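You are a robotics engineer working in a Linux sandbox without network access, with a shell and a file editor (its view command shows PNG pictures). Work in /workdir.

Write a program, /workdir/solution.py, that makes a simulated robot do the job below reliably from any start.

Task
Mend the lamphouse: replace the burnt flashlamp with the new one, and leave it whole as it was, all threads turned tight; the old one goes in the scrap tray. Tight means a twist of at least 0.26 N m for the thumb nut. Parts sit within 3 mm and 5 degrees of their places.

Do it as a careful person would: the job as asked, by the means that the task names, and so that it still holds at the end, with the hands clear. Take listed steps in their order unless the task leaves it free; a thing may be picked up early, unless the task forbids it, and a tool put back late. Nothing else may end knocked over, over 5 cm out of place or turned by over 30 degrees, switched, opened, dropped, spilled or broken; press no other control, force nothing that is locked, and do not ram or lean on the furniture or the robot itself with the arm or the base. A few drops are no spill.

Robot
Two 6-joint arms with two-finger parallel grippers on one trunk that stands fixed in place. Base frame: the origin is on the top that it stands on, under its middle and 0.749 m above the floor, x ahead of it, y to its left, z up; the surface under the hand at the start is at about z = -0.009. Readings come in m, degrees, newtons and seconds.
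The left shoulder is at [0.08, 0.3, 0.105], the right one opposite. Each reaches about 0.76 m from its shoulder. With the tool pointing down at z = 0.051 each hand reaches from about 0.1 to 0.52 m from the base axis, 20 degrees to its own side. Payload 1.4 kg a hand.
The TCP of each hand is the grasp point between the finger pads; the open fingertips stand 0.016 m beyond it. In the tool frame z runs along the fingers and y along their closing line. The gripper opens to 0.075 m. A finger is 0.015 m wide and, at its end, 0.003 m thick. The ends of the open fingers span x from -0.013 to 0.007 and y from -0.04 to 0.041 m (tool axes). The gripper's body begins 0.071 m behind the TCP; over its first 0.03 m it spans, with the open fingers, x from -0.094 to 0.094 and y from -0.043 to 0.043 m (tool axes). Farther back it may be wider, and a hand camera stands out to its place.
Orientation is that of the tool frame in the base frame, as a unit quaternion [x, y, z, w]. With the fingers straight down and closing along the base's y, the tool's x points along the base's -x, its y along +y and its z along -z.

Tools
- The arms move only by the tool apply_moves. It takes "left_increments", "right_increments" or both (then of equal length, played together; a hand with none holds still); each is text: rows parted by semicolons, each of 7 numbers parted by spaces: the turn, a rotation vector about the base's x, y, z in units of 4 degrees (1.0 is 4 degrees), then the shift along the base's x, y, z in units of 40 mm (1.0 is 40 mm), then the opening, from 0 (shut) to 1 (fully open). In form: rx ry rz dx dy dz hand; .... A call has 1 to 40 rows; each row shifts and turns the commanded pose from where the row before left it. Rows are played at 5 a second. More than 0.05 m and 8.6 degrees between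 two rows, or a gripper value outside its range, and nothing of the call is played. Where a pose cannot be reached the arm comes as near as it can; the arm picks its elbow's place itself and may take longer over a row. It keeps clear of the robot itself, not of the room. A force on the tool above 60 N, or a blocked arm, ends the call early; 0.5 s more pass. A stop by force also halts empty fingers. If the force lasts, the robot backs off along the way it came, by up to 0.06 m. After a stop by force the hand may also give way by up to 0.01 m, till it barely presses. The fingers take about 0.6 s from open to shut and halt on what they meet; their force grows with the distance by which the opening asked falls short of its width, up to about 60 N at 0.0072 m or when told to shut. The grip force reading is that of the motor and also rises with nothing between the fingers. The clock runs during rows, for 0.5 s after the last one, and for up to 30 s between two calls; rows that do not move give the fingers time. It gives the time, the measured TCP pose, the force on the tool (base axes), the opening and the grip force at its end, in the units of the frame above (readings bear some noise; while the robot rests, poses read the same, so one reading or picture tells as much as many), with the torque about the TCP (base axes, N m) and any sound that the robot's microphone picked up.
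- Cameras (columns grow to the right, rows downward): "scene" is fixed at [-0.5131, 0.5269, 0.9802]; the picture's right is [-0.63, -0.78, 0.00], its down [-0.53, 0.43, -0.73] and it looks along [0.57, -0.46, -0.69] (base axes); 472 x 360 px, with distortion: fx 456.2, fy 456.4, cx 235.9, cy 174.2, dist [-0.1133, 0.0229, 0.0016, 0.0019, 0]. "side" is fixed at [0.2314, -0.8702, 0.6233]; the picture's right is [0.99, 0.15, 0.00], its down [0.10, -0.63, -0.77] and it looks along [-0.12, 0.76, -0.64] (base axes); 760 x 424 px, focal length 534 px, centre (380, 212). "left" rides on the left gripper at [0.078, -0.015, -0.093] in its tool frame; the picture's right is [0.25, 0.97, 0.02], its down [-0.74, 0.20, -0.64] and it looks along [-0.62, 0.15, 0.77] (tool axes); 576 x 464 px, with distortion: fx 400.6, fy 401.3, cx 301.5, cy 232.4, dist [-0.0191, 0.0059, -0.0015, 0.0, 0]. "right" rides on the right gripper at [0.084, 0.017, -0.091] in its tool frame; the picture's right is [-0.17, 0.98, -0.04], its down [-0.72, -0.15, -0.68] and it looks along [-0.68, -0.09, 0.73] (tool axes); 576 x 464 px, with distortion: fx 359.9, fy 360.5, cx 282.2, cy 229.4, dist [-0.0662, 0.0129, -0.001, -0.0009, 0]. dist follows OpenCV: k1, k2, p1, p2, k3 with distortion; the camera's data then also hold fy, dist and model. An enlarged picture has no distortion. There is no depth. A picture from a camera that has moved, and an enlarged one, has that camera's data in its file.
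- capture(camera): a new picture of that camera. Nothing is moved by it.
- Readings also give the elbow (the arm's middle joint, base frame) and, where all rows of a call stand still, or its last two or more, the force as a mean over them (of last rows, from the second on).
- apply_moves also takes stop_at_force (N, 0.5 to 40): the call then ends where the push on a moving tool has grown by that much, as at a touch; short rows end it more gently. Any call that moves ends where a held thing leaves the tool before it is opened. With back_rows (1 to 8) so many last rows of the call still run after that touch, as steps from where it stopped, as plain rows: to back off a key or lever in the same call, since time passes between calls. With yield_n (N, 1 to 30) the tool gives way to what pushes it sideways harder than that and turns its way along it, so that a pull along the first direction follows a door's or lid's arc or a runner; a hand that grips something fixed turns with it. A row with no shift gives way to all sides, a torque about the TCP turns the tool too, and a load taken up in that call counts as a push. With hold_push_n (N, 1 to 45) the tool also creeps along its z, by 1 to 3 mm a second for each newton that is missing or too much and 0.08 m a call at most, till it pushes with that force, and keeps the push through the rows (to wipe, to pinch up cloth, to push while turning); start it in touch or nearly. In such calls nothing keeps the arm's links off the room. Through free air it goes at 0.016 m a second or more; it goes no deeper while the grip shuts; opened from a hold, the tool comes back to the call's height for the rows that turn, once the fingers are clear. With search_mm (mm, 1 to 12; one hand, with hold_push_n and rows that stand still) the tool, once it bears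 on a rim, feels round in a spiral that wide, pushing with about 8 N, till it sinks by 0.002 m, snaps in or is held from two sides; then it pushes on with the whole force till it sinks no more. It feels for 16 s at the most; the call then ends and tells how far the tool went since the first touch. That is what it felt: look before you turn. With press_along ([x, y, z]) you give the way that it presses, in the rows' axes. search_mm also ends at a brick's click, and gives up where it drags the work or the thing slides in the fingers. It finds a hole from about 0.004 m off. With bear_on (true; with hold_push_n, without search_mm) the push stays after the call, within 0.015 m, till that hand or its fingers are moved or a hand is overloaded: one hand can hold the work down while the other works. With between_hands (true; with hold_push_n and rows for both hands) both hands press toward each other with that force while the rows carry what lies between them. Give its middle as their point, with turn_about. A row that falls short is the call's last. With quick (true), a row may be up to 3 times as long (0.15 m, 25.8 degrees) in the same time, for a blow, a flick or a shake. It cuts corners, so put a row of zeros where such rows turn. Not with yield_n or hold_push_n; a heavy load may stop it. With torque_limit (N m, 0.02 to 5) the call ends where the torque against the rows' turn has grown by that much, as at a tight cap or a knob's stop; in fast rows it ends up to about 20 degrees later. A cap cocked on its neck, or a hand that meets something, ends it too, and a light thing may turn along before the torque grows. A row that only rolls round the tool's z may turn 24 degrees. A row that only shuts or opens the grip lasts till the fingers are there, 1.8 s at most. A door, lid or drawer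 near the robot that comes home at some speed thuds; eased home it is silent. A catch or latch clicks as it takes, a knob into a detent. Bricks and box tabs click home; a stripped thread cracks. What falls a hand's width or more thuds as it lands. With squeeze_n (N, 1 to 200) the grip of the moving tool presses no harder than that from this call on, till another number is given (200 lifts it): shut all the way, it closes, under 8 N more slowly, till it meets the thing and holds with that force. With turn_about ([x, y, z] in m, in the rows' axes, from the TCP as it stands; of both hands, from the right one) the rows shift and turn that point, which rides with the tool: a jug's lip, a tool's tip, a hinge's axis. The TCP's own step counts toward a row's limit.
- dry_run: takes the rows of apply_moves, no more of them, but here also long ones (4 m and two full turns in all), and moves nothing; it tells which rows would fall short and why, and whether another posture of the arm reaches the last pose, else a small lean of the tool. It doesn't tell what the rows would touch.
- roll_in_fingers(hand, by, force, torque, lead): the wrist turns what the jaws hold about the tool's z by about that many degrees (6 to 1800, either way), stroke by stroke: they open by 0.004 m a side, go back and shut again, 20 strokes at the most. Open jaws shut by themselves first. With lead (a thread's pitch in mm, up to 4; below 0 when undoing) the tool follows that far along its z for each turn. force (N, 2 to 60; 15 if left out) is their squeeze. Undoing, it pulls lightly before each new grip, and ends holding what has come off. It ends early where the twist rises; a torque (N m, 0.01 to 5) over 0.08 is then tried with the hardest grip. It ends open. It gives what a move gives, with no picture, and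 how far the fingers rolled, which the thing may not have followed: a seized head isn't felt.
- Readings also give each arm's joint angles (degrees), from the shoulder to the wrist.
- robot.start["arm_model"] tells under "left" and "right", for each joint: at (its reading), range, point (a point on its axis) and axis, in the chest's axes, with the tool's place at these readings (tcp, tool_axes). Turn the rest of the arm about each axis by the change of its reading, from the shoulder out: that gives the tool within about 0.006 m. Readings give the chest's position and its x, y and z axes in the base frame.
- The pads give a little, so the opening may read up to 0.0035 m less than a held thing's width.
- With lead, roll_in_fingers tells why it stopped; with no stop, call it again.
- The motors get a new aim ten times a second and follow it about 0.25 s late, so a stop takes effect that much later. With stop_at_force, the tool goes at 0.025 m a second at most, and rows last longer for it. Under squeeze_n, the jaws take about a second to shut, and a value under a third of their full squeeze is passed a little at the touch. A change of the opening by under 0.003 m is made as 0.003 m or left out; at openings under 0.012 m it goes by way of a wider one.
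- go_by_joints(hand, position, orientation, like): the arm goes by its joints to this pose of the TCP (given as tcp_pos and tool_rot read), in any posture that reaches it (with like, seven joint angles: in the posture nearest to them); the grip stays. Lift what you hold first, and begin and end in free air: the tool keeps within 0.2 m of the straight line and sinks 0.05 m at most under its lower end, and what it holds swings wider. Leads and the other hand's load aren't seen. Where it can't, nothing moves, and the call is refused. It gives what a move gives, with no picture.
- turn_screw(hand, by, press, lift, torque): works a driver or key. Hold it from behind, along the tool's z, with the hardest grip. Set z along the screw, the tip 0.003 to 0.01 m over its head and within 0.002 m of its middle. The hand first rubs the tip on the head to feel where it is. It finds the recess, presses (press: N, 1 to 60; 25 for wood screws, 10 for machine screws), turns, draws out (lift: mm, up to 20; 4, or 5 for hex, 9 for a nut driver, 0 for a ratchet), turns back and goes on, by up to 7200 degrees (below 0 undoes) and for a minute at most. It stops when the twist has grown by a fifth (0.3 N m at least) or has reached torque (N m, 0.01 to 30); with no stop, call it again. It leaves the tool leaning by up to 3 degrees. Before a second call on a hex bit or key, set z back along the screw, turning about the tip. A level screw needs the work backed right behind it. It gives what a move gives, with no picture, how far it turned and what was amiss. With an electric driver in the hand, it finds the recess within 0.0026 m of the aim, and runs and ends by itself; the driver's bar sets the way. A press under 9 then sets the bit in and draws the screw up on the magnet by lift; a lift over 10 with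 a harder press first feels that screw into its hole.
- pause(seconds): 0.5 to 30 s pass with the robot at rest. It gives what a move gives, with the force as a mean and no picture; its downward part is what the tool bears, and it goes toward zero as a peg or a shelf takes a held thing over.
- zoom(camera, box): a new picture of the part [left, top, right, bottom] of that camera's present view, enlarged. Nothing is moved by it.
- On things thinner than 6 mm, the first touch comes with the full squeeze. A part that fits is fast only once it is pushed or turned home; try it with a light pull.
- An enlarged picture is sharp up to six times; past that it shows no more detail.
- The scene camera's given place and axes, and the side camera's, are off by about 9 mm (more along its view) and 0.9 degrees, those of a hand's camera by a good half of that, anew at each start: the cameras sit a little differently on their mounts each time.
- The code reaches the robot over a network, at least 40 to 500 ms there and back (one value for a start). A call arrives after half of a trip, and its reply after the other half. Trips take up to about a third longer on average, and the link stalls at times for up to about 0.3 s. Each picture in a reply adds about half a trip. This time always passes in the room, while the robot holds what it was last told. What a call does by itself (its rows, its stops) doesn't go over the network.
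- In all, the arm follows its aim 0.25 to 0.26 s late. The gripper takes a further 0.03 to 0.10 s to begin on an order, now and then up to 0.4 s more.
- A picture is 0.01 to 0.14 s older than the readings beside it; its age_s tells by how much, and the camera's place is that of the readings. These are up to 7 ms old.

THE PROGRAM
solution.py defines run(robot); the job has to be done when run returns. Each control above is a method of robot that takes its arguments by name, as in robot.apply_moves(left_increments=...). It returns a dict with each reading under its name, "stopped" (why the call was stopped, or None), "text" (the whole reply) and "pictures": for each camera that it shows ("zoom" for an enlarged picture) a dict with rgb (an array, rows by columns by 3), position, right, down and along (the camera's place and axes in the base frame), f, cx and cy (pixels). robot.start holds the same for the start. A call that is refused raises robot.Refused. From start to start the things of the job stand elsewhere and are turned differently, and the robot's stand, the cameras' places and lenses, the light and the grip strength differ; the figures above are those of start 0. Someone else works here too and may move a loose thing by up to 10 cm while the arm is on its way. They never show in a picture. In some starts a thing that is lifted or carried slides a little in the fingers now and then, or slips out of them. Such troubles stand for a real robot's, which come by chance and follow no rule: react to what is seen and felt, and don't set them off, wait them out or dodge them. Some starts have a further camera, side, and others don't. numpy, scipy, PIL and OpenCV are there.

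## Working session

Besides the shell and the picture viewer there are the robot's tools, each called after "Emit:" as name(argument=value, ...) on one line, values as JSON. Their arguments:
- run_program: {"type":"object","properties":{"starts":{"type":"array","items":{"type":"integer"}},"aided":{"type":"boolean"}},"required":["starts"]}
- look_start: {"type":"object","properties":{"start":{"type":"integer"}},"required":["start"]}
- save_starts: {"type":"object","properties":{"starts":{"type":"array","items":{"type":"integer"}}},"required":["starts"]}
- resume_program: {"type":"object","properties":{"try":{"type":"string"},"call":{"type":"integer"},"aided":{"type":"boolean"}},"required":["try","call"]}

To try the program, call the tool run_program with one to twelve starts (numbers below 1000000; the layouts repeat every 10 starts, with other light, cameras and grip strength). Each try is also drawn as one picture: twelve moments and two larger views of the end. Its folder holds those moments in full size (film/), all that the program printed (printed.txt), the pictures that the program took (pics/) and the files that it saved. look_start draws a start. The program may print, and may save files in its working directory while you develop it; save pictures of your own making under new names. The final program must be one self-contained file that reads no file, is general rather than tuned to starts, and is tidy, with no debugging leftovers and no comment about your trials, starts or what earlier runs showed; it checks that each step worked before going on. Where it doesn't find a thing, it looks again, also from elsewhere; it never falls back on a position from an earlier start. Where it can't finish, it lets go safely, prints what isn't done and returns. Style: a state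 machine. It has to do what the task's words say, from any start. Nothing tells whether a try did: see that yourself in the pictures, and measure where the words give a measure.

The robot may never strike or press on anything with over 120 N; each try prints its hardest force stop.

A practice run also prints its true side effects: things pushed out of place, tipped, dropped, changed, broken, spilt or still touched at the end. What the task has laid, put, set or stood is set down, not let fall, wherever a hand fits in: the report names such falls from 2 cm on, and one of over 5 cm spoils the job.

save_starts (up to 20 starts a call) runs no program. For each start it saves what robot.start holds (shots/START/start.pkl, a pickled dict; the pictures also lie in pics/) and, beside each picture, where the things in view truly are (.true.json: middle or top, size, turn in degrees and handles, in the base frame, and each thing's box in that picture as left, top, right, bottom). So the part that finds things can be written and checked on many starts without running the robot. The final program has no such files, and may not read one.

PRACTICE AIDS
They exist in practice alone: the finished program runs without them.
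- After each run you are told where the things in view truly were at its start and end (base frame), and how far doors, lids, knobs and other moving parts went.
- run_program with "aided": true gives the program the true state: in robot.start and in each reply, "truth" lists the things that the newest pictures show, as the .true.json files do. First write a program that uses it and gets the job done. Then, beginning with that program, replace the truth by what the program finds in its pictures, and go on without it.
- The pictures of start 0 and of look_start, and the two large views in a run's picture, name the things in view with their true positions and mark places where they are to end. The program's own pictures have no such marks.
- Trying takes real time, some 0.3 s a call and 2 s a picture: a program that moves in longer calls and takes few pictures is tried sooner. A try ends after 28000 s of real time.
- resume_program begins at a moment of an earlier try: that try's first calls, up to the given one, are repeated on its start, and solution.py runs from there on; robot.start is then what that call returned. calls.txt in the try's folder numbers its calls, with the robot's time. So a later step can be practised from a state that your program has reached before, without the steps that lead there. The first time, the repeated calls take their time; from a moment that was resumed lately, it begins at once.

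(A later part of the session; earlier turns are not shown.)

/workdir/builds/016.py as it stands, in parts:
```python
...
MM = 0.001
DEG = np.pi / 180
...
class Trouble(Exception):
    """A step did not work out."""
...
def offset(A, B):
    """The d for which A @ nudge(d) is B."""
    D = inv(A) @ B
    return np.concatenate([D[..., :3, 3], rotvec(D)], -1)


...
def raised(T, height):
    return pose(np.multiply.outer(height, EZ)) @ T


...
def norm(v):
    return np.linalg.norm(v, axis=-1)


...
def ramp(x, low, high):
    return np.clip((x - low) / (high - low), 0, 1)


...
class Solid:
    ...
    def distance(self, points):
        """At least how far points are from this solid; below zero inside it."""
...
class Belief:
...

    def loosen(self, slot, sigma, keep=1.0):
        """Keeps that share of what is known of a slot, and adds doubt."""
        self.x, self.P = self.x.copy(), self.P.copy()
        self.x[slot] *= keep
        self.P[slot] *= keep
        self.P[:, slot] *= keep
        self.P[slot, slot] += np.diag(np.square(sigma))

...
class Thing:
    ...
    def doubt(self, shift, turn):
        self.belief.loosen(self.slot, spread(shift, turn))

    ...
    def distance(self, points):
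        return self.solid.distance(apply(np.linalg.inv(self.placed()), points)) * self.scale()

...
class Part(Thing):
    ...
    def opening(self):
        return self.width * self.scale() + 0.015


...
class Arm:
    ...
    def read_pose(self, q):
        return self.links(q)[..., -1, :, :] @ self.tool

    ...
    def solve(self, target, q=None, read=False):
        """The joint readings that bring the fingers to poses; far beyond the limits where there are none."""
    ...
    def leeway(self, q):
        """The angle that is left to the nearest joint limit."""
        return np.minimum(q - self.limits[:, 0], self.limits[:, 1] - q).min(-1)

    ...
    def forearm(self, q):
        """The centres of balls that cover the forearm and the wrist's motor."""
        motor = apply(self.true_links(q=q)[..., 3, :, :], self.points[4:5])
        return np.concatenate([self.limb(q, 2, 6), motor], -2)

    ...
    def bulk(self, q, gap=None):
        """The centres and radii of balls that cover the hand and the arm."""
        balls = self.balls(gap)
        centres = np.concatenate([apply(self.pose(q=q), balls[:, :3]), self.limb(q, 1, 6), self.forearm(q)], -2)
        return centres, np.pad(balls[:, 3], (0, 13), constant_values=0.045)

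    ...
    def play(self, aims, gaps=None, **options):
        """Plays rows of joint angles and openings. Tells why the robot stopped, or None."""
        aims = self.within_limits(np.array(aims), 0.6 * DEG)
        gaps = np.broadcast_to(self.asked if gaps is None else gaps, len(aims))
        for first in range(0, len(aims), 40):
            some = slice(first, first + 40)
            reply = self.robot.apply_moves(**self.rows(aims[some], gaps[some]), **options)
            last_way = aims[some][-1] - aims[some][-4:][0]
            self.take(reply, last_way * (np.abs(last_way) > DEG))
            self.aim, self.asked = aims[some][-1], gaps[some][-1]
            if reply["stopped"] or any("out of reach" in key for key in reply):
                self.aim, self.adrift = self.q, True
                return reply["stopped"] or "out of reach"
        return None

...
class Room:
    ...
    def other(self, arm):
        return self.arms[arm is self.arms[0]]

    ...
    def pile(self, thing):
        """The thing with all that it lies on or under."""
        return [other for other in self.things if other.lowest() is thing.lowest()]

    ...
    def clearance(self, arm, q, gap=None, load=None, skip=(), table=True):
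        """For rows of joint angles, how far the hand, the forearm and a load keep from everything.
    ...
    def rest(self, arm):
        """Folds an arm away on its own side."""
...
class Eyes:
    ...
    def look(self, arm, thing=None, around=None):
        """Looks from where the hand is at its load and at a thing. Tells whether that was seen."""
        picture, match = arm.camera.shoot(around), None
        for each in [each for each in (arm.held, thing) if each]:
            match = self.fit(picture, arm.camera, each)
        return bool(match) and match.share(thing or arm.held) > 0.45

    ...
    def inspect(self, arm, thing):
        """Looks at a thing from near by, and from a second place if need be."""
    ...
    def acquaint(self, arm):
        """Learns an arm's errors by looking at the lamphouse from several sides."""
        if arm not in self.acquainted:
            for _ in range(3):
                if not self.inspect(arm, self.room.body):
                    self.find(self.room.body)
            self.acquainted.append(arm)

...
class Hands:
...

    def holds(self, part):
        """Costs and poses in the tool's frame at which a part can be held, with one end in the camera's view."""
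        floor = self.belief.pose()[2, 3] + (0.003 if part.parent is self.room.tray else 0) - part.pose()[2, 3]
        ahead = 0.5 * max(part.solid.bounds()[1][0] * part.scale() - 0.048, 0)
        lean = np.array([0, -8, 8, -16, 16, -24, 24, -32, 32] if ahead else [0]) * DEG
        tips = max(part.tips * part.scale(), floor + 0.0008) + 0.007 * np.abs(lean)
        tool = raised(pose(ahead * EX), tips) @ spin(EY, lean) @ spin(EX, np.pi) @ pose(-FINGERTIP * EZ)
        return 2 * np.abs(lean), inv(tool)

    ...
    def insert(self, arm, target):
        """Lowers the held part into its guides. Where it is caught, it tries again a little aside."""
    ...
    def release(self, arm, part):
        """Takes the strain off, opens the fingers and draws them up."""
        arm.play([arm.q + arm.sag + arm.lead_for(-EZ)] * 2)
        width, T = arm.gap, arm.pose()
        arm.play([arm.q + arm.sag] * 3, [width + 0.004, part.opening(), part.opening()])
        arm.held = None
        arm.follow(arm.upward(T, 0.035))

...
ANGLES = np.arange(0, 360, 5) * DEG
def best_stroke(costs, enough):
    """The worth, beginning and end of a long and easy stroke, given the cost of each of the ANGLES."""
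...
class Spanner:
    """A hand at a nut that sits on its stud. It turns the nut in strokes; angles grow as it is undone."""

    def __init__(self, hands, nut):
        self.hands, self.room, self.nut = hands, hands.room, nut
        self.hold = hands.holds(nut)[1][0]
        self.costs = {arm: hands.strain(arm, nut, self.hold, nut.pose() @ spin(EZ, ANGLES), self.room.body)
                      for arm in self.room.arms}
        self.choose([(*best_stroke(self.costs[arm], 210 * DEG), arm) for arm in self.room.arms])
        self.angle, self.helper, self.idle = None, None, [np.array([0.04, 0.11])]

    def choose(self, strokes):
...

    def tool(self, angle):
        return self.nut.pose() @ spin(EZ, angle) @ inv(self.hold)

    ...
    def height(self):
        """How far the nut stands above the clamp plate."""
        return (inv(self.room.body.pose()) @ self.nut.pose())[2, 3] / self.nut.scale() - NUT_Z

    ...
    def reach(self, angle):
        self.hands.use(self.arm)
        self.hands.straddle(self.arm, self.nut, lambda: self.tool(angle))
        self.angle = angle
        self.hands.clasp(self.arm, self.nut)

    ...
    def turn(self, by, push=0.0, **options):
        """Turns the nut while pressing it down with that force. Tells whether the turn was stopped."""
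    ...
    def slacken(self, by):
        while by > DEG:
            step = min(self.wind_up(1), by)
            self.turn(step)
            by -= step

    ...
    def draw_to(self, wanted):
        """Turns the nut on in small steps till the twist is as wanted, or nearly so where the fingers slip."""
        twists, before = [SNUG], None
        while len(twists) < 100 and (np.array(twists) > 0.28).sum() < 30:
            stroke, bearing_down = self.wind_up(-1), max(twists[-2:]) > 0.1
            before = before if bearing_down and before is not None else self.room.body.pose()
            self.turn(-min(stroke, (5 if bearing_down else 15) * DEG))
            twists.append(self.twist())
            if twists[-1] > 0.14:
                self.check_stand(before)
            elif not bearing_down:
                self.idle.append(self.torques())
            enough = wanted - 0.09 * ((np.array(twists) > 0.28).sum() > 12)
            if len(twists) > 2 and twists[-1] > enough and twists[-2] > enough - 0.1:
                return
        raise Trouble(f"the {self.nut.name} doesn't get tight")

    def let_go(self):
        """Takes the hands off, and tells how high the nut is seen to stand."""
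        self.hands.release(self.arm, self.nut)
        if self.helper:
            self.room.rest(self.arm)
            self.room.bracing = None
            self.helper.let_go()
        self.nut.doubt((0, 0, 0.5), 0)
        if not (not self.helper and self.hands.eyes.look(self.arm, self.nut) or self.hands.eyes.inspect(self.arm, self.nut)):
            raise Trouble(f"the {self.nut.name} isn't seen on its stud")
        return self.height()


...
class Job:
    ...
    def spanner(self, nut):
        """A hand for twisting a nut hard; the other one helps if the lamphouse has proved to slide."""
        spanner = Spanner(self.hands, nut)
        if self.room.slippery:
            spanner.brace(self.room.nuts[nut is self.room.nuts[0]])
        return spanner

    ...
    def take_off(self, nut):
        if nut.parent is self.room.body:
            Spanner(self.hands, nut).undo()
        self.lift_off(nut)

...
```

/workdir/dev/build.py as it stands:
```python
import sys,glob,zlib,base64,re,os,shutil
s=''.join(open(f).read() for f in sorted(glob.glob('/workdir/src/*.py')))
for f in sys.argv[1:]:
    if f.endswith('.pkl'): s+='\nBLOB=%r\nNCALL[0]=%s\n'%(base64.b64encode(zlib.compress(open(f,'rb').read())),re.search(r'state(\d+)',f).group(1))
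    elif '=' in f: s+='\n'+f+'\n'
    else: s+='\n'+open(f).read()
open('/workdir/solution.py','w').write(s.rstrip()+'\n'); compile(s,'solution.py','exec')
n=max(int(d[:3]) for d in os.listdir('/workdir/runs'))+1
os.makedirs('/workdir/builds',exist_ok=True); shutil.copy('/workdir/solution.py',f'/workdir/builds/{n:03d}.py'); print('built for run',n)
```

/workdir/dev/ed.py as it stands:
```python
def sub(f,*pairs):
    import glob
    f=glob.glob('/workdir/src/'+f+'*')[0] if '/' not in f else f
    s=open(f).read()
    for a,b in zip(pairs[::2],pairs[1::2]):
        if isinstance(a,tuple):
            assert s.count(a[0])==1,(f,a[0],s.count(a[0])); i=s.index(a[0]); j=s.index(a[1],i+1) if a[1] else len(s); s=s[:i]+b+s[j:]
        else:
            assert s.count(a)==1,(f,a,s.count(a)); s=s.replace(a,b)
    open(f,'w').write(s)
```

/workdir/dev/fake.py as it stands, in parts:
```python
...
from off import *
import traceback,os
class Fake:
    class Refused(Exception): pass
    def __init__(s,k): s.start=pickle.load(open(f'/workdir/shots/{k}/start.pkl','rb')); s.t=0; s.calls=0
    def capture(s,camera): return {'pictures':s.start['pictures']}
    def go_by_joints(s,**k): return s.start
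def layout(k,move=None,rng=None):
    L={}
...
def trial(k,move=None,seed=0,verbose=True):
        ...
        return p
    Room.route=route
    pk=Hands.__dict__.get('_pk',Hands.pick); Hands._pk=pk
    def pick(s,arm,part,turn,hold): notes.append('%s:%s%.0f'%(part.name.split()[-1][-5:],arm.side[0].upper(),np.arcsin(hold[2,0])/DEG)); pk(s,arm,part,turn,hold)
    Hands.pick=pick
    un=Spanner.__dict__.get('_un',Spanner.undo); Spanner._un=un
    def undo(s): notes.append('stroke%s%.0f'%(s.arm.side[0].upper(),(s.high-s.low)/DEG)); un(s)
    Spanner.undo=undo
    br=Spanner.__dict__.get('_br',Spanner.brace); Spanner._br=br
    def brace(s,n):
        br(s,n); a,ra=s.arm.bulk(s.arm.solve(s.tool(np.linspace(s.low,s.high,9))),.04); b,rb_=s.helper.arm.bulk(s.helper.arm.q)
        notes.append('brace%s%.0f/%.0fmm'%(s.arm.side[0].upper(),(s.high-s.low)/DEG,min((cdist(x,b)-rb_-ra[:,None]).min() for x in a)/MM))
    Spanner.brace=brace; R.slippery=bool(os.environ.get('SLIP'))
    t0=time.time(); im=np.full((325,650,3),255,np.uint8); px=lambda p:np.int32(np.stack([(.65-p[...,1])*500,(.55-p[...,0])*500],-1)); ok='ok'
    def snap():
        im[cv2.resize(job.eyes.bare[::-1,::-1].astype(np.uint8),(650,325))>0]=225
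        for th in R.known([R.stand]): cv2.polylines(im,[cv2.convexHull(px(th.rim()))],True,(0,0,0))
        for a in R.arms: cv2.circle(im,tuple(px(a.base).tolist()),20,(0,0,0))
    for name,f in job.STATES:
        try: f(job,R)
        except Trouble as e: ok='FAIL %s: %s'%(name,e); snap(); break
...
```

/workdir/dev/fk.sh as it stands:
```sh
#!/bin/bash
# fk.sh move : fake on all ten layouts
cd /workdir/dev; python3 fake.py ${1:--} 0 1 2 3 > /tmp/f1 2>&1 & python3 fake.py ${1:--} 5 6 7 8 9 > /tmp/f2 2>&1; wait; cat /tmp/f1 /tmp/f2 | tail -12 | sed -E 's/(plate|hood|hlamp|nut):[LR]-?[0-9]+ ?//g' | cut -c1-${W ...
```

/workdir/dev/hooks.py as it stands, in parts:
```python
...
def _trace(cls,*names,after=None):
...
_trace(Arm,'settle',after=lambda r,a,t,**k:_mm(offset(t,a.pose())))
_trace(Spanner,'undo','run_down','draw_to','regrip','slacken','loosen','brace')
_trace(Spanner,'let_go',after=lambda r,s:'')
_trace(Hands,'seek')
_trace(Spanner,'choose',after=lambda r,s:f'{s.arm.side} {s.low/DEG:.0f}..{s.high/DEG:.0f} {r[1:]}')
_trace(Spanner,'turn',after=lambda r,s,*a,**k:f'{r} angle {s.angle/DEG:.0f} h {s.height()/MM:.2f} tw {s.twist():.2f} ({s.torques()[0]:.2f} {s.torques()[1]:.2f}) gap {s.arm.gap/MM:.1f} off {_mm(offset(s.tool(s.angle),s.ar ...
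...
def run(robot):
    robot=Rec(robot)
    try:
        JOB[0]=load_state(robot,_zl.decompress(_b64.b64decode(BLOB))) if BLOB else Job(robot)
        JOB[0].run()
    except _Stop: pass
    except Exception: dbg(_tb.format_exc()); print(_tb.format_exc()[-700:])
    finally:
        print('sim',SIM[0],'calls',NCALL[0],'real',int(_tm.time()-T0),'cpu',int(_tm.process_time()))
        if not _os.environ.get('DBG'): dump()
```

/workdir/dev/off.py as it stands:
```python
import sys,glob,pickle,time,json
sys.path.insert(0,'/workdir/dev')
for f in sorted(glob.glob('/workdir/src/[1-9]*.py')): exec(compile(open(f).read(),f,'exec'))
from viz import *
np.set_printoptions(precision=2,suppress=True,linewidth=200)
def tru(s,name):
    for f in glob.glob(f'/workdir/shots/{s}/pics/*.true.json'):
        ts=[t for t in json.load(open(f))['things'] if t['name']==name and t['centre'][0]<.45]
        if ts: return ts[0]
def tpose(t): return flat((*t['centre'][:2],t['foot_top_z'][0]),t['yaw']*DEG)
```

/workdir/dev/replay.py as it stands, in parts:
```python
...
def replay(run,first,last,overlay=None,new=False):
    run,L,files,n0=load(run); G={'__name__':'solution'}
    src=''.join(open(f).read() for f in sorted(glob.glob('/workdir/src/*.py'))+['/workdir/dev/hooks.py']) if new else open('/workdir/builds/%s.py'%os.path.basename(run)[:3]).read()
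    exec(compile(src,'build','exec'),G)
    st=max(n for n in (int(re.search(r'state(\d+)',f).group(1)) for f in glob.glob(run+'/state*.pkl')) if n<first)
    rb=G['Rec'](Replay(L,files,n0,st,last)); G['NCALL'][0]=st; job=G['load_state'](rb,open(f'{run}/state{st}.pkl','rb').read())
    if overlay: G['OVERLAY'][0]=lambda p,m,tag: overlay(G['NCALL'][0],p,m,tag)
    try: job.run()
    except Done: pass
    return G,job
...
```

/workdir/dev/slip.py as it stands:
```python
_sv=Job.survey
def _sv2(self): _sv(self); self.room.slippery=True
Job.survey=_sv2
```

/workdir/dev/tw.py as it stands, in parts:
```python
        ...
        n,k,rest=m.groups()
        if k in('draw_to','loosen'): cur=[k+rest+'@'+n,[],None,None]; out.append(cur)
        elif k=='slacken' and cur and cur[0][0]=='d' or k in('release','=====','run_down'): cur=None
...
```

Emit:
run_program(starts=[34,17,11,20,12,25], aided=true)

```text
start 34: the program ran to its end; ended at 49 s after 36 calls; force stops 0; side effects: none; picture: runs/016_start34/film.png
truly, at the start (base frame, m): 
truly, at the end (base frame, m): lamphouse body middle [0.217, 0.112, 0.035], turned -97.0 degrees; new flashlamp middle [0.277, 0.337, 0.015], turned 78.0 degrees; reflector hood middle [0.217, 0.112, 0.042], turned -97.0 degrees; clamp plate middle [0.217, 0.112, 0.064], turned -97.0 degrees; thumb nut middle [0.226, 0.192, 0.071], turned 100.0 degrees; thumb nut middle [0.208, 0.031, 0.071], turned 137.0 degrees; scrap top [0.189, -0.206, 0.0], turned -94.0 degrees; lamp cradle middle [0.277, 0.338, 0.006], turned -102.0 degrees; yellow coax plug middle [0.076, -0.575, 0.003], turned -100.0 degrees; yellow coax plug middle [0.067, -0.626, 0.003], turned -100.0 degrees; yellow coax lead middle [-0.03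, -0.583, -0.001]; scrap tray middle [0.189, -0.206, 0.009], turned -94.0 degrees; leaflet middle [0.389, 0.035, 0.129], turned -100.0 degrees
truly, parts that move: white flat box left front ear turns from 90 (shut) to 0 (open) degrees: -0 at the start, -0 to -0 on the way, -0 at the end; white flat box inner wall turns from 90 (shut) to 0 (open) degrees: 0 at the start, 0 to 0 on the way, 0 at the end; white flat box left side turns from 90 (shut) to 0 (open) degrees: -0 at the start, -0 to -0 on the way, -0 at the end; white flat box wall top turns from 90 (shut) to 0 (open) degrees: -0 at the start, -0 to -0 on the way, -0 at the end
             ~~~~~~~~~~^^^^^^^^^^^^^^
  File "solution.py", line 2059, in loosen
    spanner = self.spanner(nut)
  File "solution.py", line 2053, in spanner
    spanner = Spanner(self.hands, nut)
  File "solution.py", line 1844, in __init__
    self.choose([(*best_stroke(self.costs[arm], 210 * DEG), arm) for arm in self.room.arms])
    ~~~~~~~~~~~^^^^^^^^^^^^^^^^^^^^^^^^^^^^^^^^^^^^^^^^^^^^^^^^^^^^^^^^^^^^^^^^^^^^^^^^^^^^^
  File "solution.py", line 2223, in w
    if after: dbg(_n,*[x for x in map(_name,a) if x],'->',_name(r),after(r,*a,**k))
                                                                   ~~~~~^^^^^^^^^^
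TypeError: <lambda>() takes 2 positional arguments but 3 were given

sim 48.9 calls 36 real 44 cpu 7

start 17: the program ran to its end; ended at 51 s after 36 calls; force stops 0; side effects: none; picture: runs/016_start17/film.png
truly, at the start (base frame, m): lamphouse body middle [0.135, 0.062, 0.032], turned -102.0 degrees; new flashlamp middle [0.196, 0.397, 0.011], turned 110.0 degrees; reflector hood middle [0.135, 0.062, 0.04], turned -102.0 degrees; clamp plate middle [0.135, 0.062, 0.064], turned -102.0 degrees; thumb nut middle [0.154, 0.147, 0.071], turned -102.0 degrees; thumb nut middle [0.116, -0.024, 0.072], turned 102.0 degrees; scrap top [0.207, -0.234, -0.005], turned -93.0 degrees; lamp cradle middle [0.196, 0.396, 0.001], turned -70.0 degrees; scrap tray middle [0.207, -0.234, 0.005], turned -93.0 degrees; leaflet middle [0.373, 0.061, 0.123], turned -91.0 degrees; leaflet middle [0.573, 0.112, 0.123], turned 89.0 degrees; yellow coax plug middle [0.155, -0.59, -0.002], turned -91.0 degrees; white flat box left front ear middle [0.718, -0.079, -0.008], turned to -0.0 degrees (shut 90.0, open 0.0); white tray middle [0.773, -0.471, 0.007], turned 89.0 degrees; grating case middle [0.814, -0.25, 0.005], turned 125.0 degrees; yellow coax plug middle [0.154, -0.642, -0.002], turned -91.0 degrees
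truly, at the end (base frame, m): lamphouse body middle [0.135, 0.062, 0.032], turned -102.0 degrees; new flashlamp middle [0.196, 0.397, 0.011], turned 110.0 degrees; reflector hood middle [0.135, 0.062, 0.04], turned -102.0 degrees; clamp plate middle [0.135, 0.062, 0.064], turned -102.0 degrees; thumb nut middle [0.154, 0.147, 0.071], turned -102.0 degrees; thumb nut middle [0.116, -0.024, 0.072], turned 102.0 degrees; lamp cradle middle [0.196, 0.396, 0.001], turned -70.0 degrees; yellow coax plug middle [0.155, -0.59, -0.002], turned -91.0 degrees; yellow coax plug middle [0.154, -0.642, -0.002], turned -91.0 degrees; yellow coax lead middle [0.051, -0.614, -0.007]; scrap tray middle [0.207, -0.234, 0.005], turned -93.0 degrees; leaflet middle [0.373, 0.061, 0.123], turned -91.0 degrees
truly, parts that move: white flat box left front ear turns from 90 (shut) to 0 (open) degrees: -0 at the start, -0 to -0 on the way, -0 at the end
             ~~~~~~~~~~^^^^^^^^^^^^^^
  File "solution.py", line 2059, in loosen
    spanner = self.spanner(nut)
  File "solution.py", line 2053, in spanner
    spanner = Spanner(self.hands, nut)
  File "solution.py", line 1844, in __init__
    self.choose([(*best_stroke(self.costs[arm], 210 * DEG), arm) for arm in self.room.arms])
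    ~~~~~~~~~~~^^^^^^^^^^^^^^^^^^^^^^^^^^^^^^^^^^^^^^^^^^^^^^^^^^^^^^^^^^^^^^^^^^^^^^^^^^^^^
  File "solution.py", line 2223, in w
    if after: dbg(_n,*[x for x in map(_name,a) if x],'->',_name(r),after(r,*a,**k))
                                                                   ~~~~~^^^^^^^^^^
TypeError: <lambda>() takes 2 positional arguments but 3 were given

sim 50.3 calls 36 real 47 cpu 8

start 11: the program ran to its end; ended at 53 s after 36 calls; force stops 0; side effects: none; picture: runs/016_start11/film.png
truly, at the start (base frame, m): lamphouse body middle [0.182, 0.236, 0.028], turned -112.0 degrees; new flashlamp middle [0.244, 0.429, 0.009], turned 28.0 degrees; reflector hood middle [0.182, 0.236, 0.035], turned -112.0 degrees; clamp plate middle [0.182, 0.236, 0.057], turned -112.0 degrees; thumb nut middle [0.211, 0.309, 0.063], turned -112.0 degrees; thumb nut middle [0.152, 0.163, 0.064], turned 12.0 degrees; scrap top [0.163, -0.085, -0.006], turned -101.0 degrees; leaflet middle [0.378, 0.164, 0.123], turned -102.0 degrees; lamp cradle middle [0.244, 0.428, 0.0], turned -152.0 degrees; leaflet middle [0.584, 0.177, 0.123], turned 78.0 degrees; white tray middle [0.669, -0.435, 0.004], turned 78.0 degrees; scrap tray middle [0.163, -0.085, 0.004], turned -101.0 degrees; grating case middle [0.742, -0.183, 0.004], turned 161.0 degrees; yellow coax plug middle [0.04, -0.433, -0.002], turned -102.0 degrees; white flat box left front ear middle [0.69, -0.039, -0.008], turned to -0.0 degrees (shut 90.0, open 0.0); white flat box inner wall middle [0.778, -0.117, -0.008], turned to 0.0 degrees (shut 90.0, open 0.0)
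truly, at the end (base frame, m): lamphouse body middle [0.182, 0.236, 0.028], turned -112.0 degrees; new flashlamp middle [0.244, 0.429, 0.009], turned 28.0 degrees; reflector hood middle [0.182, 0.236, 0.035], turned -112.0 degrees; clamp plate middle [0.182, 0.236, 0.057], turned -112.0 degrees; thumb nut middle [0.211, 0.309, 0.063], turned -112.0 degrees; thumb nut middle [0.152, 0.163, 0.064], turned 12.0 degrees; scrap top [0.163, -0.085, -0.006], turned -101.0 degrees; lamp cradle middle [0.244, 0.428, 0.0], turned -152.0 degrees; yellow coax plug middle [0.04, -0.433, -0.002], turned -102.0 degrees; yellow coax plug middle [0.029, -0.483, -0.002], turned -102.0 degrees; yellow coax lead middle [-0.067, -0.437, -0.007]; leaflet middle [0.378, 0.164, 0.123], turned -102.0 degrees; scrap tray middle [0.163, -0.085, 0.004], turned -101.0 degrees
truly, parts that move: white flat box left front ear turns from 90 (shut) to 0 (open) degrees: -0 at the start, -0 to -0 on the way, -0 at the end; white flat box inner wall turns from 90 (shut) to 0 (open) degrees: 0 at the start, 0 to 0 on the way, 0 at the end
             ~~~~~~~~~~^^^^^^^^^^^^^^
  File "solution.py", line 2059, in loosen
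    spanner = self.spanner(nut)
  File "solution.py", line 2053, in spanner
    spanner = Spanner(self.hands, nut)
  File "solution.py", line 1844, in __init__
    self.choose([(*best_stroke(self.costs[arm], 210 * DEG), arm) for arm in self.room.arms])
    ~~~~~~~~~~~^^^^^^^^^^^^^^^^^^^^^^^^^^^^^^^^^^^^^^^^^^^^^^^^^^^^^^^^^^^^^^^^^^^^^^^^^^^^^
  File "solution.py", line 2223, in w
    if after: dbg(_n,*[x for x in map(_name,a) if x],'->',_name(r),after(r,*a,**k))
                                                                   ~~~~~^^^^^^^^^^
TypeError: <lambda>() takes 2 positional arguments but 3 were given

sim 52.3 calls 36 real 47 cpu 8

start 20: the program ran to its end; ended at 53 s after 34 calls; force stops 0; side effects: none; picture: runs/016_start20/film.png
truly, at the start (base frame, m): lamphouse body middle [0.197, -0.145, 0.033], turned -71.0 degrees; new flashlamp middle [0.114, 0.125, 0.012], turned 58.0 degrees; reflector hood middle [0.197, -0.145, 0.04], turned -71.0 degrees; clamp plate middle [0.197, -0.145, 0.064], turned -71.0 degrees; thumb nut middle [0.169, -0.062, 0.073], turned 103.0 degrees; thumb nut middle [0.226, -0.227, 0.072], turned -31.0 degrees; scrap top [0.269, -0.371, -0.005], turned -78.0 degrees; scrap tray middle [0.269, -0.371, 0.005], turned -78.0 degrees; leaflet middle [0.379, -0.069, 0.124], turned -81.0 degrees; leaflet middle [0.567, 0.015, 0.124], turned 99.0 degrees; lamp cradle middle [0.114, 0.125, 0.001], turned -122.0 degrees; white flat box left lid wing middle [0.705, 0.168, -0.007], turned to 0.0 degrees (shut 90.0, open 0.0); cage parts tray middle [0.528, 0.611, 0.008], turned -81.0 degrees; white flat box lid flap middle [0.782, 0.275, -0.007], turned to 0.0 degrees (shut 90.0, open 0.0); white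 flat box lid middle [0.796, 0.179, -0.007], turned to 0.0 degrees (shut 90.0, open 0.0)
truly, at the end (base frame, m): lamphouse body middle [0.197, -0.145, 0.033], turned -71.0 degrees; new flashlamp middle [0.114, 0.125, 0.012], turned 58.0 degrees; reflector hood middle [0.197, -0.145, 0.04], turned -71.0 degrees; clamp plate middle [0.197, -0.145, 0.064], turned -71.0 degrees; thumb nut middle [0.169, -0.062, 0.073], turned 103.0 degrees; thumb nut middle [0.226, -0.227, 0.072], turned -31.0 degrees; scrap top [0.269, -0.371, -0.005], turned -78.0 degrees; lamp cradle middle [0.114, 0.125, 0.001], turned -122.0 degrees; scrap tray middle [0.269, -0.371, 0.005], turned -78.0 degrees; yellow coax plug middle [0.273, -0.747, -0.002], turned -81.0 degrees; leaflet middle [0.379, -0.069, 0.124], turned -81.0 degrees; yellow coax lead middle [0.174, -0.788, -0.006]; yellow coax plug middle [0.281, -0.798, -0.002], turned -81.0 degrees
truly, parts that move: white flat box left lid wing turns from 90 (shut) to 0 (open) degrees: 0 at the start, 0 to 0 on the way, 0 at the end; white flat box lid flap turns from 90 (shut) to 0 (open) degrees: 0 at the start, 0 to 0 on the way, 0 at the end; white flat box lid turns from 90 (shut) to 0 (open) degrees: 0 at the start, 0 to 0 on the way, 0 at the end
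             ~~~~~~~~~~^^^^^^^^^^^^^^
  File "solution.py", line 2059, in loosen
    spanner = self.spanner(nut)
  File "solution.py", line 2053, in spanner
    spanner = Spanner(self.hands, nut)
  File "solution.py", line 1844, in __init__
    self.choose([(*best_stroke(self.costs[arm], 210 * DEG), arm) for arm in self.room.arms])
    ~~~~~~~~~~~^^^^^^^^^^^^^^^^^^^^^^^^^^^^^^^^^^^^^^^^^^^^^^^^^^^^^^^^^^^^^^^^^^^^^^^^^^^^^
  File "solution.py", line 2223, in w
    if after: dbg(_n,*[x for x in map(_name,a) if x],'->',_name(r),after(r,*a,**k))
                                                                   ~~~~~^^^^^^^^^^
TypeError: <lambda>() takes 2 positional arguments but 3 were given

sim 51.4 calls 34 real 53 cpu 9

start 12: the program ran to its end; ended at 64 s after 36 calls; force stops 0; side effects: none; picture: runs/016_start12/film.png
truly, at the start (base frame, m): lamphouse body middle [0.153, 0.0, 0.036], turned -82.0 degrees; new flashlamp middle [0.186, 0.252, 0.015], turned 129.0 degrees; reflector hood middle [0.153, 0.0, 0.044], turned -82.0 degrees; clamp plate middle [0.153, 0.0, 0.068], turned -82.0 degrees; thumb nut middle [0.14, 0.089, 0.078], turned -164.0 degrees; thumb nut middle [0.166, -0.088, 0.077], turned 45.0 degrees; scrap top [0.239, -0.321, -0.002], turned -78.0 degrees; lamp cradle middle [0.187, 0.252, 0.004], turned -51.0 degrees; scrap tray middle [0.239, -0.321, 0.007], turned -78.0 degrees; leaflet middle [0.353, -0.034, 0.127], turned -81.0 degrees; leaflet middle [0.541, 0.052, 0.127], turned 99.0 degrees; cage parts tray middle [0.443, 0.607, 0.012], turned -112.0 degrees; yellow coax plug middle [0.26, -0.763, 0.001], turned -81.0 degrees; white flat box left lid wing middle [0.677, 0.206, -0.005], turned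 to 0.0 degrees (shut 90.0, open 0.0); yellow coax lead middle [0.154, -0.754, -0.003]
truly, at the end (base frame, m): lamphouse body middle [0.153, 0.0, 0.036], turned -82.0 degrees; new flashlamp middle [0.186, 0.252, 0.015], turned 129.0 degrees; reflector hood middle [0.153, 0.0, 0.044], turned -82.0 degrees; clamp plate middle [0.153, 0.0, 0.068], turned -82.0 degrees; thumb nut middle [0.14, 0.089, 0.078], turned -164.0 degrees; thumb nut middle [0.166, -0.088, 0.077], turned 45.0 degrees; scrap top [0.239, -0.321, -0.002], turned -78.0 degrees; lamp cradle middle [0.187, 0.252, 0.004], turned -51.0 degrees; scrap tray middle [0.239, -0.321, 0.007], turned -78.0 degrees; yellow coax plug middle [0.252, -0.712, 0.001], turned -81.0 degrees; yellow coax lead middle [0.154, -0.754, -0.003]; yellow coax plug middle [0.26, -0.763, 0.001], turned -81.0 degrees; leaflet middle [0.353, -0.034, 0.127], turned -81.0 degrees; leaflet middle [0.541, 0.052, 0.127], turned 99.0 degrees
truly, parts that move: white flat box left lid wing turns from 90 (shut) to 0 (open) degrees: 0 at the start, 0 to 0 on the way, 0 at the end
             ~~~~~~~~~~^^^^^^^^^^^^^^
  File "solution.py", line 2059, in loosen
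    spanner = self.spanner(nut)
  File "solution.py", line 2053, in spanner
    spanner = Spanner(self.hands, nut)
  File "solution.py", line 1844, in __init__
    self.choose([(*best_stroke(self.costs[arm], 210 * DEG), arm) for arm in self.room.arms])
    ~~~~~~~~~~~^^^^^^^^^^^^^^^^^^^^^^^^^^^^^^^^^^^^^^^^^^^^^^^^^^^^^^^^^^^^^^^^^^^^^^^^^^^^^
  File "solution.py", line 2223, in w
    if after: dbg(_n,*[x for x in map(_name,a) if x],'->',_name(r),after(r,*a,**k))
                                                                   ~~~~~^^^^^^^^^^
TypeError: <lambda>() takes 2 positional arguments but 3 were given

sim 63.0 calls 36 real 58 cpu 9

start 25: the program ran to its end; ended at 76 s after 46 calls; force stops 0; side effects: none; picture: runs/016_start25/film.png
truly, at the start (base frame, m): lamphouse body middle [0.186, 0.088, 0.034], turned -91.0 degrees; new flashlamp middle [0.187, 0.361, 0.015], turned 99.0 degrees; reflector hood middle [0.186, 0.088, 0.041], turned -91.0 degrees; clamp plate middle [0.186, 0.089, 0.063], turned -91.0 degrees; thumb nut middle [0.188, 0.169, 0.069], turned -91.0 degrees; thumb nut middle [0.185, 0.008, 0.07], turned 151.0 degrees; scrap top [0.206, -0.189, 0.0], turned -92.0 degrees; lamp cradle middle [0.187, 0.361, 0.005], turned -81.0 degrees; scrap tray middle [0.206, -0.189, 0.01], turned -92.0 degrees; leaflet middle [0.378, 0.084, 0.128], turned -92.0 degrees; leaflet middle [0.579, 0.13, 0.128], turned 88.0 degrees; yellow coax plug middle [0.144, -0.561, 0.003], turned -92.0 degrees; white tray middle [0.765, -0.458, 0.011], turned 88.0 degrees; yellow coax plug middle [0.142, -0.613, 0.003], turned -92.0 degrees
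truly, at the end (base frame, m): lamphouse body middle [0.186, 0.088, 0.034], turned -91.0 degrees; new flashlamp middle [0.187, 0.361, 0.015], turned 99.0 degrees; reflector hood middle [0.186, 0.088, 0.041], turned -91.0 degrees; clamp plate middle [0.186, 0.089, 0.063], turned -91.0 degrees; thumb nut middle [0.188, 0.169, 0.069], turned -91.0 degrees; thumb nut middle [0.185, 0.008, 0.07], turned 151.0 degrees; scrap top [0.206, -0.189, 0.0], turned -92.0 degrees; lamp cradle middle [0.187, 0.361, 0.005], turned -81.0 degrees; yellow coax plug middle [0.144, -0.561, 0.003], turned -92.0 degrees; yellow coax plug middle [0.142, -0.613, 0.003], turned -92.0 degrees; yellow coax lead middle [0.04, -0.583, -0.002]; scrap tray middle [0.206, -0.189, 0.01], turned -92.0 degrees; leaflet middle [0.378, 0.084, 0.128], turned -92.0 degrees
truly, parts that move: white flat box left front ear turns from 90 (shut) to 0 (open) degrees: -0 at the start, -0 to -0 on the way, -0 at the end
             ~~~~~~~~~~^^^^^^^^^^^^^^
  File "solution.py", line 2059, in loosen
    spanner = self.spanner(nut)
  File "solution.py", line 2053, in spanner
    spanner = Spanner(self.hands, nut)
  File "solution.py", line 1844, in __init__
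    self.choose([(*best_stroke(self.costs[arm], 210 * DEG), arm) for arm in self.room.arms])
    ~~~~~~~~~~~^^^^^^^^^^^^^^^^^^^^^^^^^^^^^^^^^^^^^^^^^^^^^^^^^^^^^^^^^^^^^^^^^^^^^^^^^^^^^
  File "solution.py", line 2223, in w
    if after: dbg(_n,*[x for x in map(_name,a) if x],'->',_name(r),after(r,*a,**k))
                                                                   ~~~~~^^^^^^^^^^
TypeError: <lambda>() takes 2 positional arguments but 3 were given

sim 74.8 calls 46 real 66 cpu 10
```

```bash
cd /workdir && cat > /tmp/e.py <<'E'
exec(open('/workdir/dev/ed.py').read())
sub('/workdir/dev/hooks.py',"'choose',after=lambda r,s:","'choose',after=lambda r,s,*a:","print(_tb.format_exc()[-700:])","print(_tb.format_exc()[-150:])")
sub('80',"lean = np.array([0, -8, 8, -16, 16, -24, 24, -32, 32] if ahead else [0]) * DEG","lean = np.array(leans or ([0, -8, 8, -16, 16, -24, 24, -32, 32] if ahead else [0])) * DEG","def holds(self, part):","def holds(self, part, leans=None):")
sub('85',"""def __init__(self, hands, nut):
        self.hands, self.room, self.nut = hands, hands.room, nut
        self.hold = hands.holds(nut)[1][0]""","""def __init__(self, hands, nut, lean=0):
        self.hands, self.room, self.nut = hands, hands.room, nut
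        self.hold = hands.holds(nut, [lean])[1][0]""",
 ("        self.choose([(*best_stroke","    def tool(self"),'''        self.arm = self.low = self.high = self.angle = self.helper = None
        self.idle = [np.array([0.04, 0.11])]

    def choose(self, strokes):
        _, self.low, self.high, self.arm, *more = max(strokes, key=lambda stroke: stroke[0], default=[0] * 4)
        if self.high - self.low < 19 * DEG:
            raise Trouble(f"no hand can turn the {self.nut.name}")
        return more

    def alone(self):
        """Gives the work to the hand with the best stroke."""
        self.choose([(*best_stroke(self.costs[arm], 210 * DEG), arm) for arm in self.room.arms])
        return self

    def braced(self, other_nut):
        """Has one hand keep the lamphouse from turning, by the other nut, and finds a stroke beside it."""
        gap, tools, strokes = self.nut.opening() + 0.012, self.tool(ANGLES), []
        helpers = {Spanner(self.hands, other_nut, lean): 0.03 * abs(lean) for lean in (0, -20, 20)}
        for arm, mate in (self.room.arms, self.room.arms[::-1]):
            mine, radii = arm.bulk(arm.solve(np.stack([tools, raised(tools, 0.04)])), gap)
            for helper, toll in helpers.items():
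                for k in np.flatnonzero(np.isfinite(helper.costs[mate]))[::2]:
                    theirs, sizes = mate.bulk(mate.solve(helper.tool(ANGLES[k])), gap)
                    apart = (cdist(mine.reshape(-1, 3), theirs) - sizes).min(1).reshape(mine.shape[:3]) - radii
                    costs = self.costs[arm] + helper.costs[mate][k] + toll + 9 * ramp(apart.min((0, 2)), 0.06, 0.01) ** 2
                    strokes.append((*best_stroke(costs, 60 * DEG), arm, helper, ANGLES[k]))
        helper, angle = self.choose(strokes)
        helper.arm = self.room.other(self.arm)
        self.hands.eyes.acquaint(self.arm)
        helper.reach(angle)
        self.helper, self.room.bracing = helper, helper.arm
        return self

''',
 ("        self.hands.release(self.arm, self.nut)\n",None),'''        eyes = self.hands.eyes
        self.hands.release(self.arm, self.nut)
        self.nut.doubt((0, 0, 0.5), 0)
        seen = eyes.look(self.arm, self.nut)
        if self.helper:
            self.room.rest(self.arm)
            self.room.bracing = None
            self.helper.let_go()
        if not (seen or eyes.inspect(self.arm, self.nut)):
            raise Trouble(f"the {self.nut.name} isn't seen on its stud")
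        return self.height()


''')
sub('90',('        spanner = Spanner(self.hands, nut)\n        if self.room.slippery','    def loosen'),'''        spanner, (first, second) = Spanner(self.hands, nut), self.room.nuts
        return spanner.braced(second if nut is first else first) if self.room.slippery else spanner.alone()

''','Spanner(self.hands, nut).undo()','Spanner(self.hands, nut).alone().undo()','''Spanner(self.hands, nut)
        spanner.run_down''','''Spanner(self.hands, nut).alone()
        spanner.run_down''')
sub('/workdir/dev/hooks.py',"'loosen','brace')","'loosen','braced')")
sub('/workdir/dev/fake.py',"'_br',Spanner.brace)","'_br',Spanner.braced)","    Spanner.brace=brace;","        return s\n    Spanner.braced=brace;",
 "import traceback,os\n","import traceback,os,off\nif os.environ.get('HOOKS'): os.environ['DBG']='/tmp/fakedbg'; exec(open('/workdir/dev/hooks.py').read(),off.__dict__)\n","s.t=0; s.calls=0","s.t=0; s.calls=0; s.last=s.start")
E
python3 /tmp/e.py; HOOKS=1 SLIP=1 W=210 dev/fk.sh
```

```text
0 None 0 ok sim 1041s cpu 43s clear 11 rows 1479 braceL55/57mm braceR55/48mm strokeR250 strokeL210 braceR55/47mm braceL65/44mm braceR55/47mm braceL60/51mm
1 None 1 FAIL loosen the second thumb nut: no hand can turn the second thumb nut sim 102s cpu 5s clear 13 rows 283 braceL55/37mm
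2 None 2 ok sim 1097s cpu 49s clear 7 rows 1686 braceL50/58mm braceR85/55mm strokeR250 strokeL190 route left c=7 rows=36 2.4s route right c=12 rows=34 2.1s braceR60/48mm braceL55/60mm braceR60/48mm braceL55/60m
3 None 3 ok sim 1051s cpu 41s clear 6 rows 1463 braceL65/38mm braceR55/54mm strokeL200 strokeL260 braceR55/54mm braceL50/48mm braceR55/54mm braceL50/49mm
5 None 5 ok sim 1037s cpu 41s clear 10 rows 1400 braceL50/42mm braceR60/29mm strokeL240 strokeL250 route left c=19 rows=33 2.2s braceR50/36mm braceL50/40mm braceR50/36mm braceL50/40mm
6 None 6 ok sim 1014s cpu 41s clear 10 rows 1395 braceL60/57mm braceR60/51mm strokeL240 strokeL250 braceR65/51mm braceL60/44mm braceR60/51mm braceL60/44mm
7 None 7 ok sim 1049s cpu 39s clear 0 rows 1389 braceL55/50mm braceR85/34mm strokeL185 route left c=0 rows=14 0.6s strokeL255 route right c=15 rows=32 2.7s braceR50/45mm braceL55/50mm braceR60/45mm braceL55/50m
8 None 8 ok sim 1048s cpu 37s clear 10 rows 1414 braceL55/53mm braceR40/48mm strokeL235 strokeL245 braceR40/48mm braceL55/53mm braceR40/48mm braceL55/53mm
9 None 9 ok sim 1026s cpu 29s clear 8 rows 1446 braceL75/56mm braceR55/54mm strokeL245 strokeL250 braceR55/54mm braceL60/58mm braceR55/54mm braceL60/59mm
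```

```bash
cd /workdir/dev && cat > /tmp/a.py <<'E'
import sys; sys.path.insert(0,'/workdir/dev')
from fake import *
np.set_printoptions(precision=1,suppress=True,linewidth=200)
b=Spanner.braced
def br(s,n):
    if s.nut is s.room.nuts[1]:
        arm=s.room.arms[1]; c=s.costs[arm]; print(np.flatnonzero(np.isfinite(c)),c[np.isfinite(c)])
        q=arm.solve(np.stack([s.tool(ANGLES),raised(s.tool(ANGLES),.018)])); lw=arm.leeway(q).min(0); k=np.flatnonzero(lw>-.3); print(k,lw[k]/DEG); print(q[0,k[len(k)//2]]/DEG)
        k=np.flatnonzero(lw>0); print(s.room.clearance(arm,q[0,k],.04,np.zeros((0,3)),s.room.pile(s.nut)+[s.room.arms[0]],False)/MM)
        print(s.room.stand.distance(arm.forearm(q[0,k[0]]))/MM, arm.forearm(q[0,k[0]])/MM)
    return b(s,n)
Spanner.braced=br
trial(1)
E
python3 /tmp/a.py
```

```text
1 None 0 ok sim 773s cpu 15s clear 11 rows 839 strokeL255 strokeL260 plate:L0 hood:L0 hlamp:L0 hlamp:L0 hood:L0 plate:L0 nut:L0 nut:L0
```

```bash
cd /workdir/dev && SLIP=1 python3 /tmp/a.py
```

```text
[26 50 51] [2.9 3.4 3.5]
[19 20 21 22 23 24 25 26 27 28 29 47 48 49 50 51 52 53 54 55 56 57 58] [ -9.3  -6.4  -4.3  -2.6  -1.1   0.1   1.3   2.3  -1.6  -6.9 -12.2 -13.8  -8.5  -3.2   2.1   1.8   0.8  -0.4  -1.8  -3.3  -5.2  -7.6 -11.5]
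[ 74.8  39.9  61.4  78.6  90.  131.8]
[37.5 35.8 34.2 15.2 15.2 15.2]
[110.5 117.4 124.3 131.2 138.1 145.  104.1] [[ 82.2 -91.7 288.9]
 [ 87.5 -41.8 294.7]
 [ 92.9   8.  300.5]
 [ 98.2  57.8 306.4]
 [103.6 107.6 312.2]
 [108.9 157.4 318. ]
 [113.1 196.7 244.1]]
1 None 0 FAIL loosen the second thumb nut: no hand can turn the second thumb nut sim 104s cpu 5s clear 13 rows 293 braceL55/37mm
```

```bash
cd /workdir && cat > /tmp/e.py <<'E'
exec(open('/workdir/dev/ed.py').read())
sub('50','''        for first in range(0, len(aims), 40):
''','''        jump = offset(self.read_pose(self.aim), self.read_pose(aims[0])) / (3 if options.get("quick") else 1)
        more = int(max(norm(jump[:3]) / 0.045, norm(jump[3:]) / (8 * DEG)))
        aims = np.vstack([np.linspace(self.aim, aims[0], more + 2)[1:-1], aims])
        gaps = np.pad(gaps, (more, 0), constant_values=self.asked)
        for first in range(0, len(aims), 40):
''','gaps = np.broadcast_to(self.asked if gaps is None else gaps, len(aims))','gaps = np.full(len(aims), self.asked if gaps is None else gaps, float)')
sub('85',("    def choose(self","        gap, tools, strokes"),'''    def alone(self):
        """Gives the work to the hand with the best stroke."""
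        strokes = [(*best_stroke(self.costs[arm], 210 * DEG), arm) for arm in self.room.arms]
        _, self.low, self.high, self.arm = max(strokes, key=lambda stroke: stroke[0])
        if self.high - self.low < 24 * DEG:
            raise Trouble(f"no hand can turn the {self.nut.name}")
        return self

    def braced(self, other_nut):
        """Has one hand keep the lamphouse from turning, by the other nut, if there is a stroke beside it."""
''',
 "        helper, angle = self.choose(strokes)\n",'''        _, self.low, self.high, self.arm, helper, angle = max(strokes, key=lambda stroke: stroke[0], default=[0] * 6)
        if self.high - self.low < 24 * DEG:
            self.ballast = 15
            return self.alone()
''',
 'self.idle = [np.array([0.04, 0.11])]','self.idle, self.ballast = [np.array([0.04, 0.11])], 0',
 'angles grow as it is undone."""','''angles grow as it is undone.

    A lamphouse that would turn along is held by a helper, or else pressed down with ballast newtons."""''',
 'self.turn(step)','self.turn(step, self.ballast)',
 'self.turn(-min(stroke, (5 if bearing_down else 15) * DEG))','self.turn(-min(stroke, (5 if bearing_down else 15) * DEG), self.ballast * bearing_down)',
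 'enough = wanted - 0.09 * ((np.array(twists) > 0.28).sum() > 12)','enough = min(wanted, 0.34) if self.ballast or (np.array(twists) > 0.28).sum() > 12 else wanted',
 'or nearly so where the fingers slip','or nearly so where things slip')
sub('/workdir/dev/hooks.py',"_trace(Spanner,'choose',","_trace(Spanner,'alone','braced',"," {r[1:]}'","'","'loosen','braced')","'loosen')")
sub('/workdir/dev/fake.py',"br(s,n); a,ra","br(s,n)\n        if not s.helper: return s\n        a,ra")
E
python3 /tmp/e.py; cd dev; HOOKS=1 SLIP=1 python3 fake.py - 1 | cut -c1-200; cd ..; python3 dev/build.py dev/hooks.py dev/slip.py Job.TRIES=3
```

```text
1 None 1 ok sim 895s cpu 26s clear 11 rows 1181 braceL55/37mm strokeL255 strokeL260 plate:L8 hood:L0 hlamp:L0 hlamp:L0 hood:L0 plate:L8 nut:L0 nut:L0 braceL85/38mm braceL85/38mm
built for run 17
```

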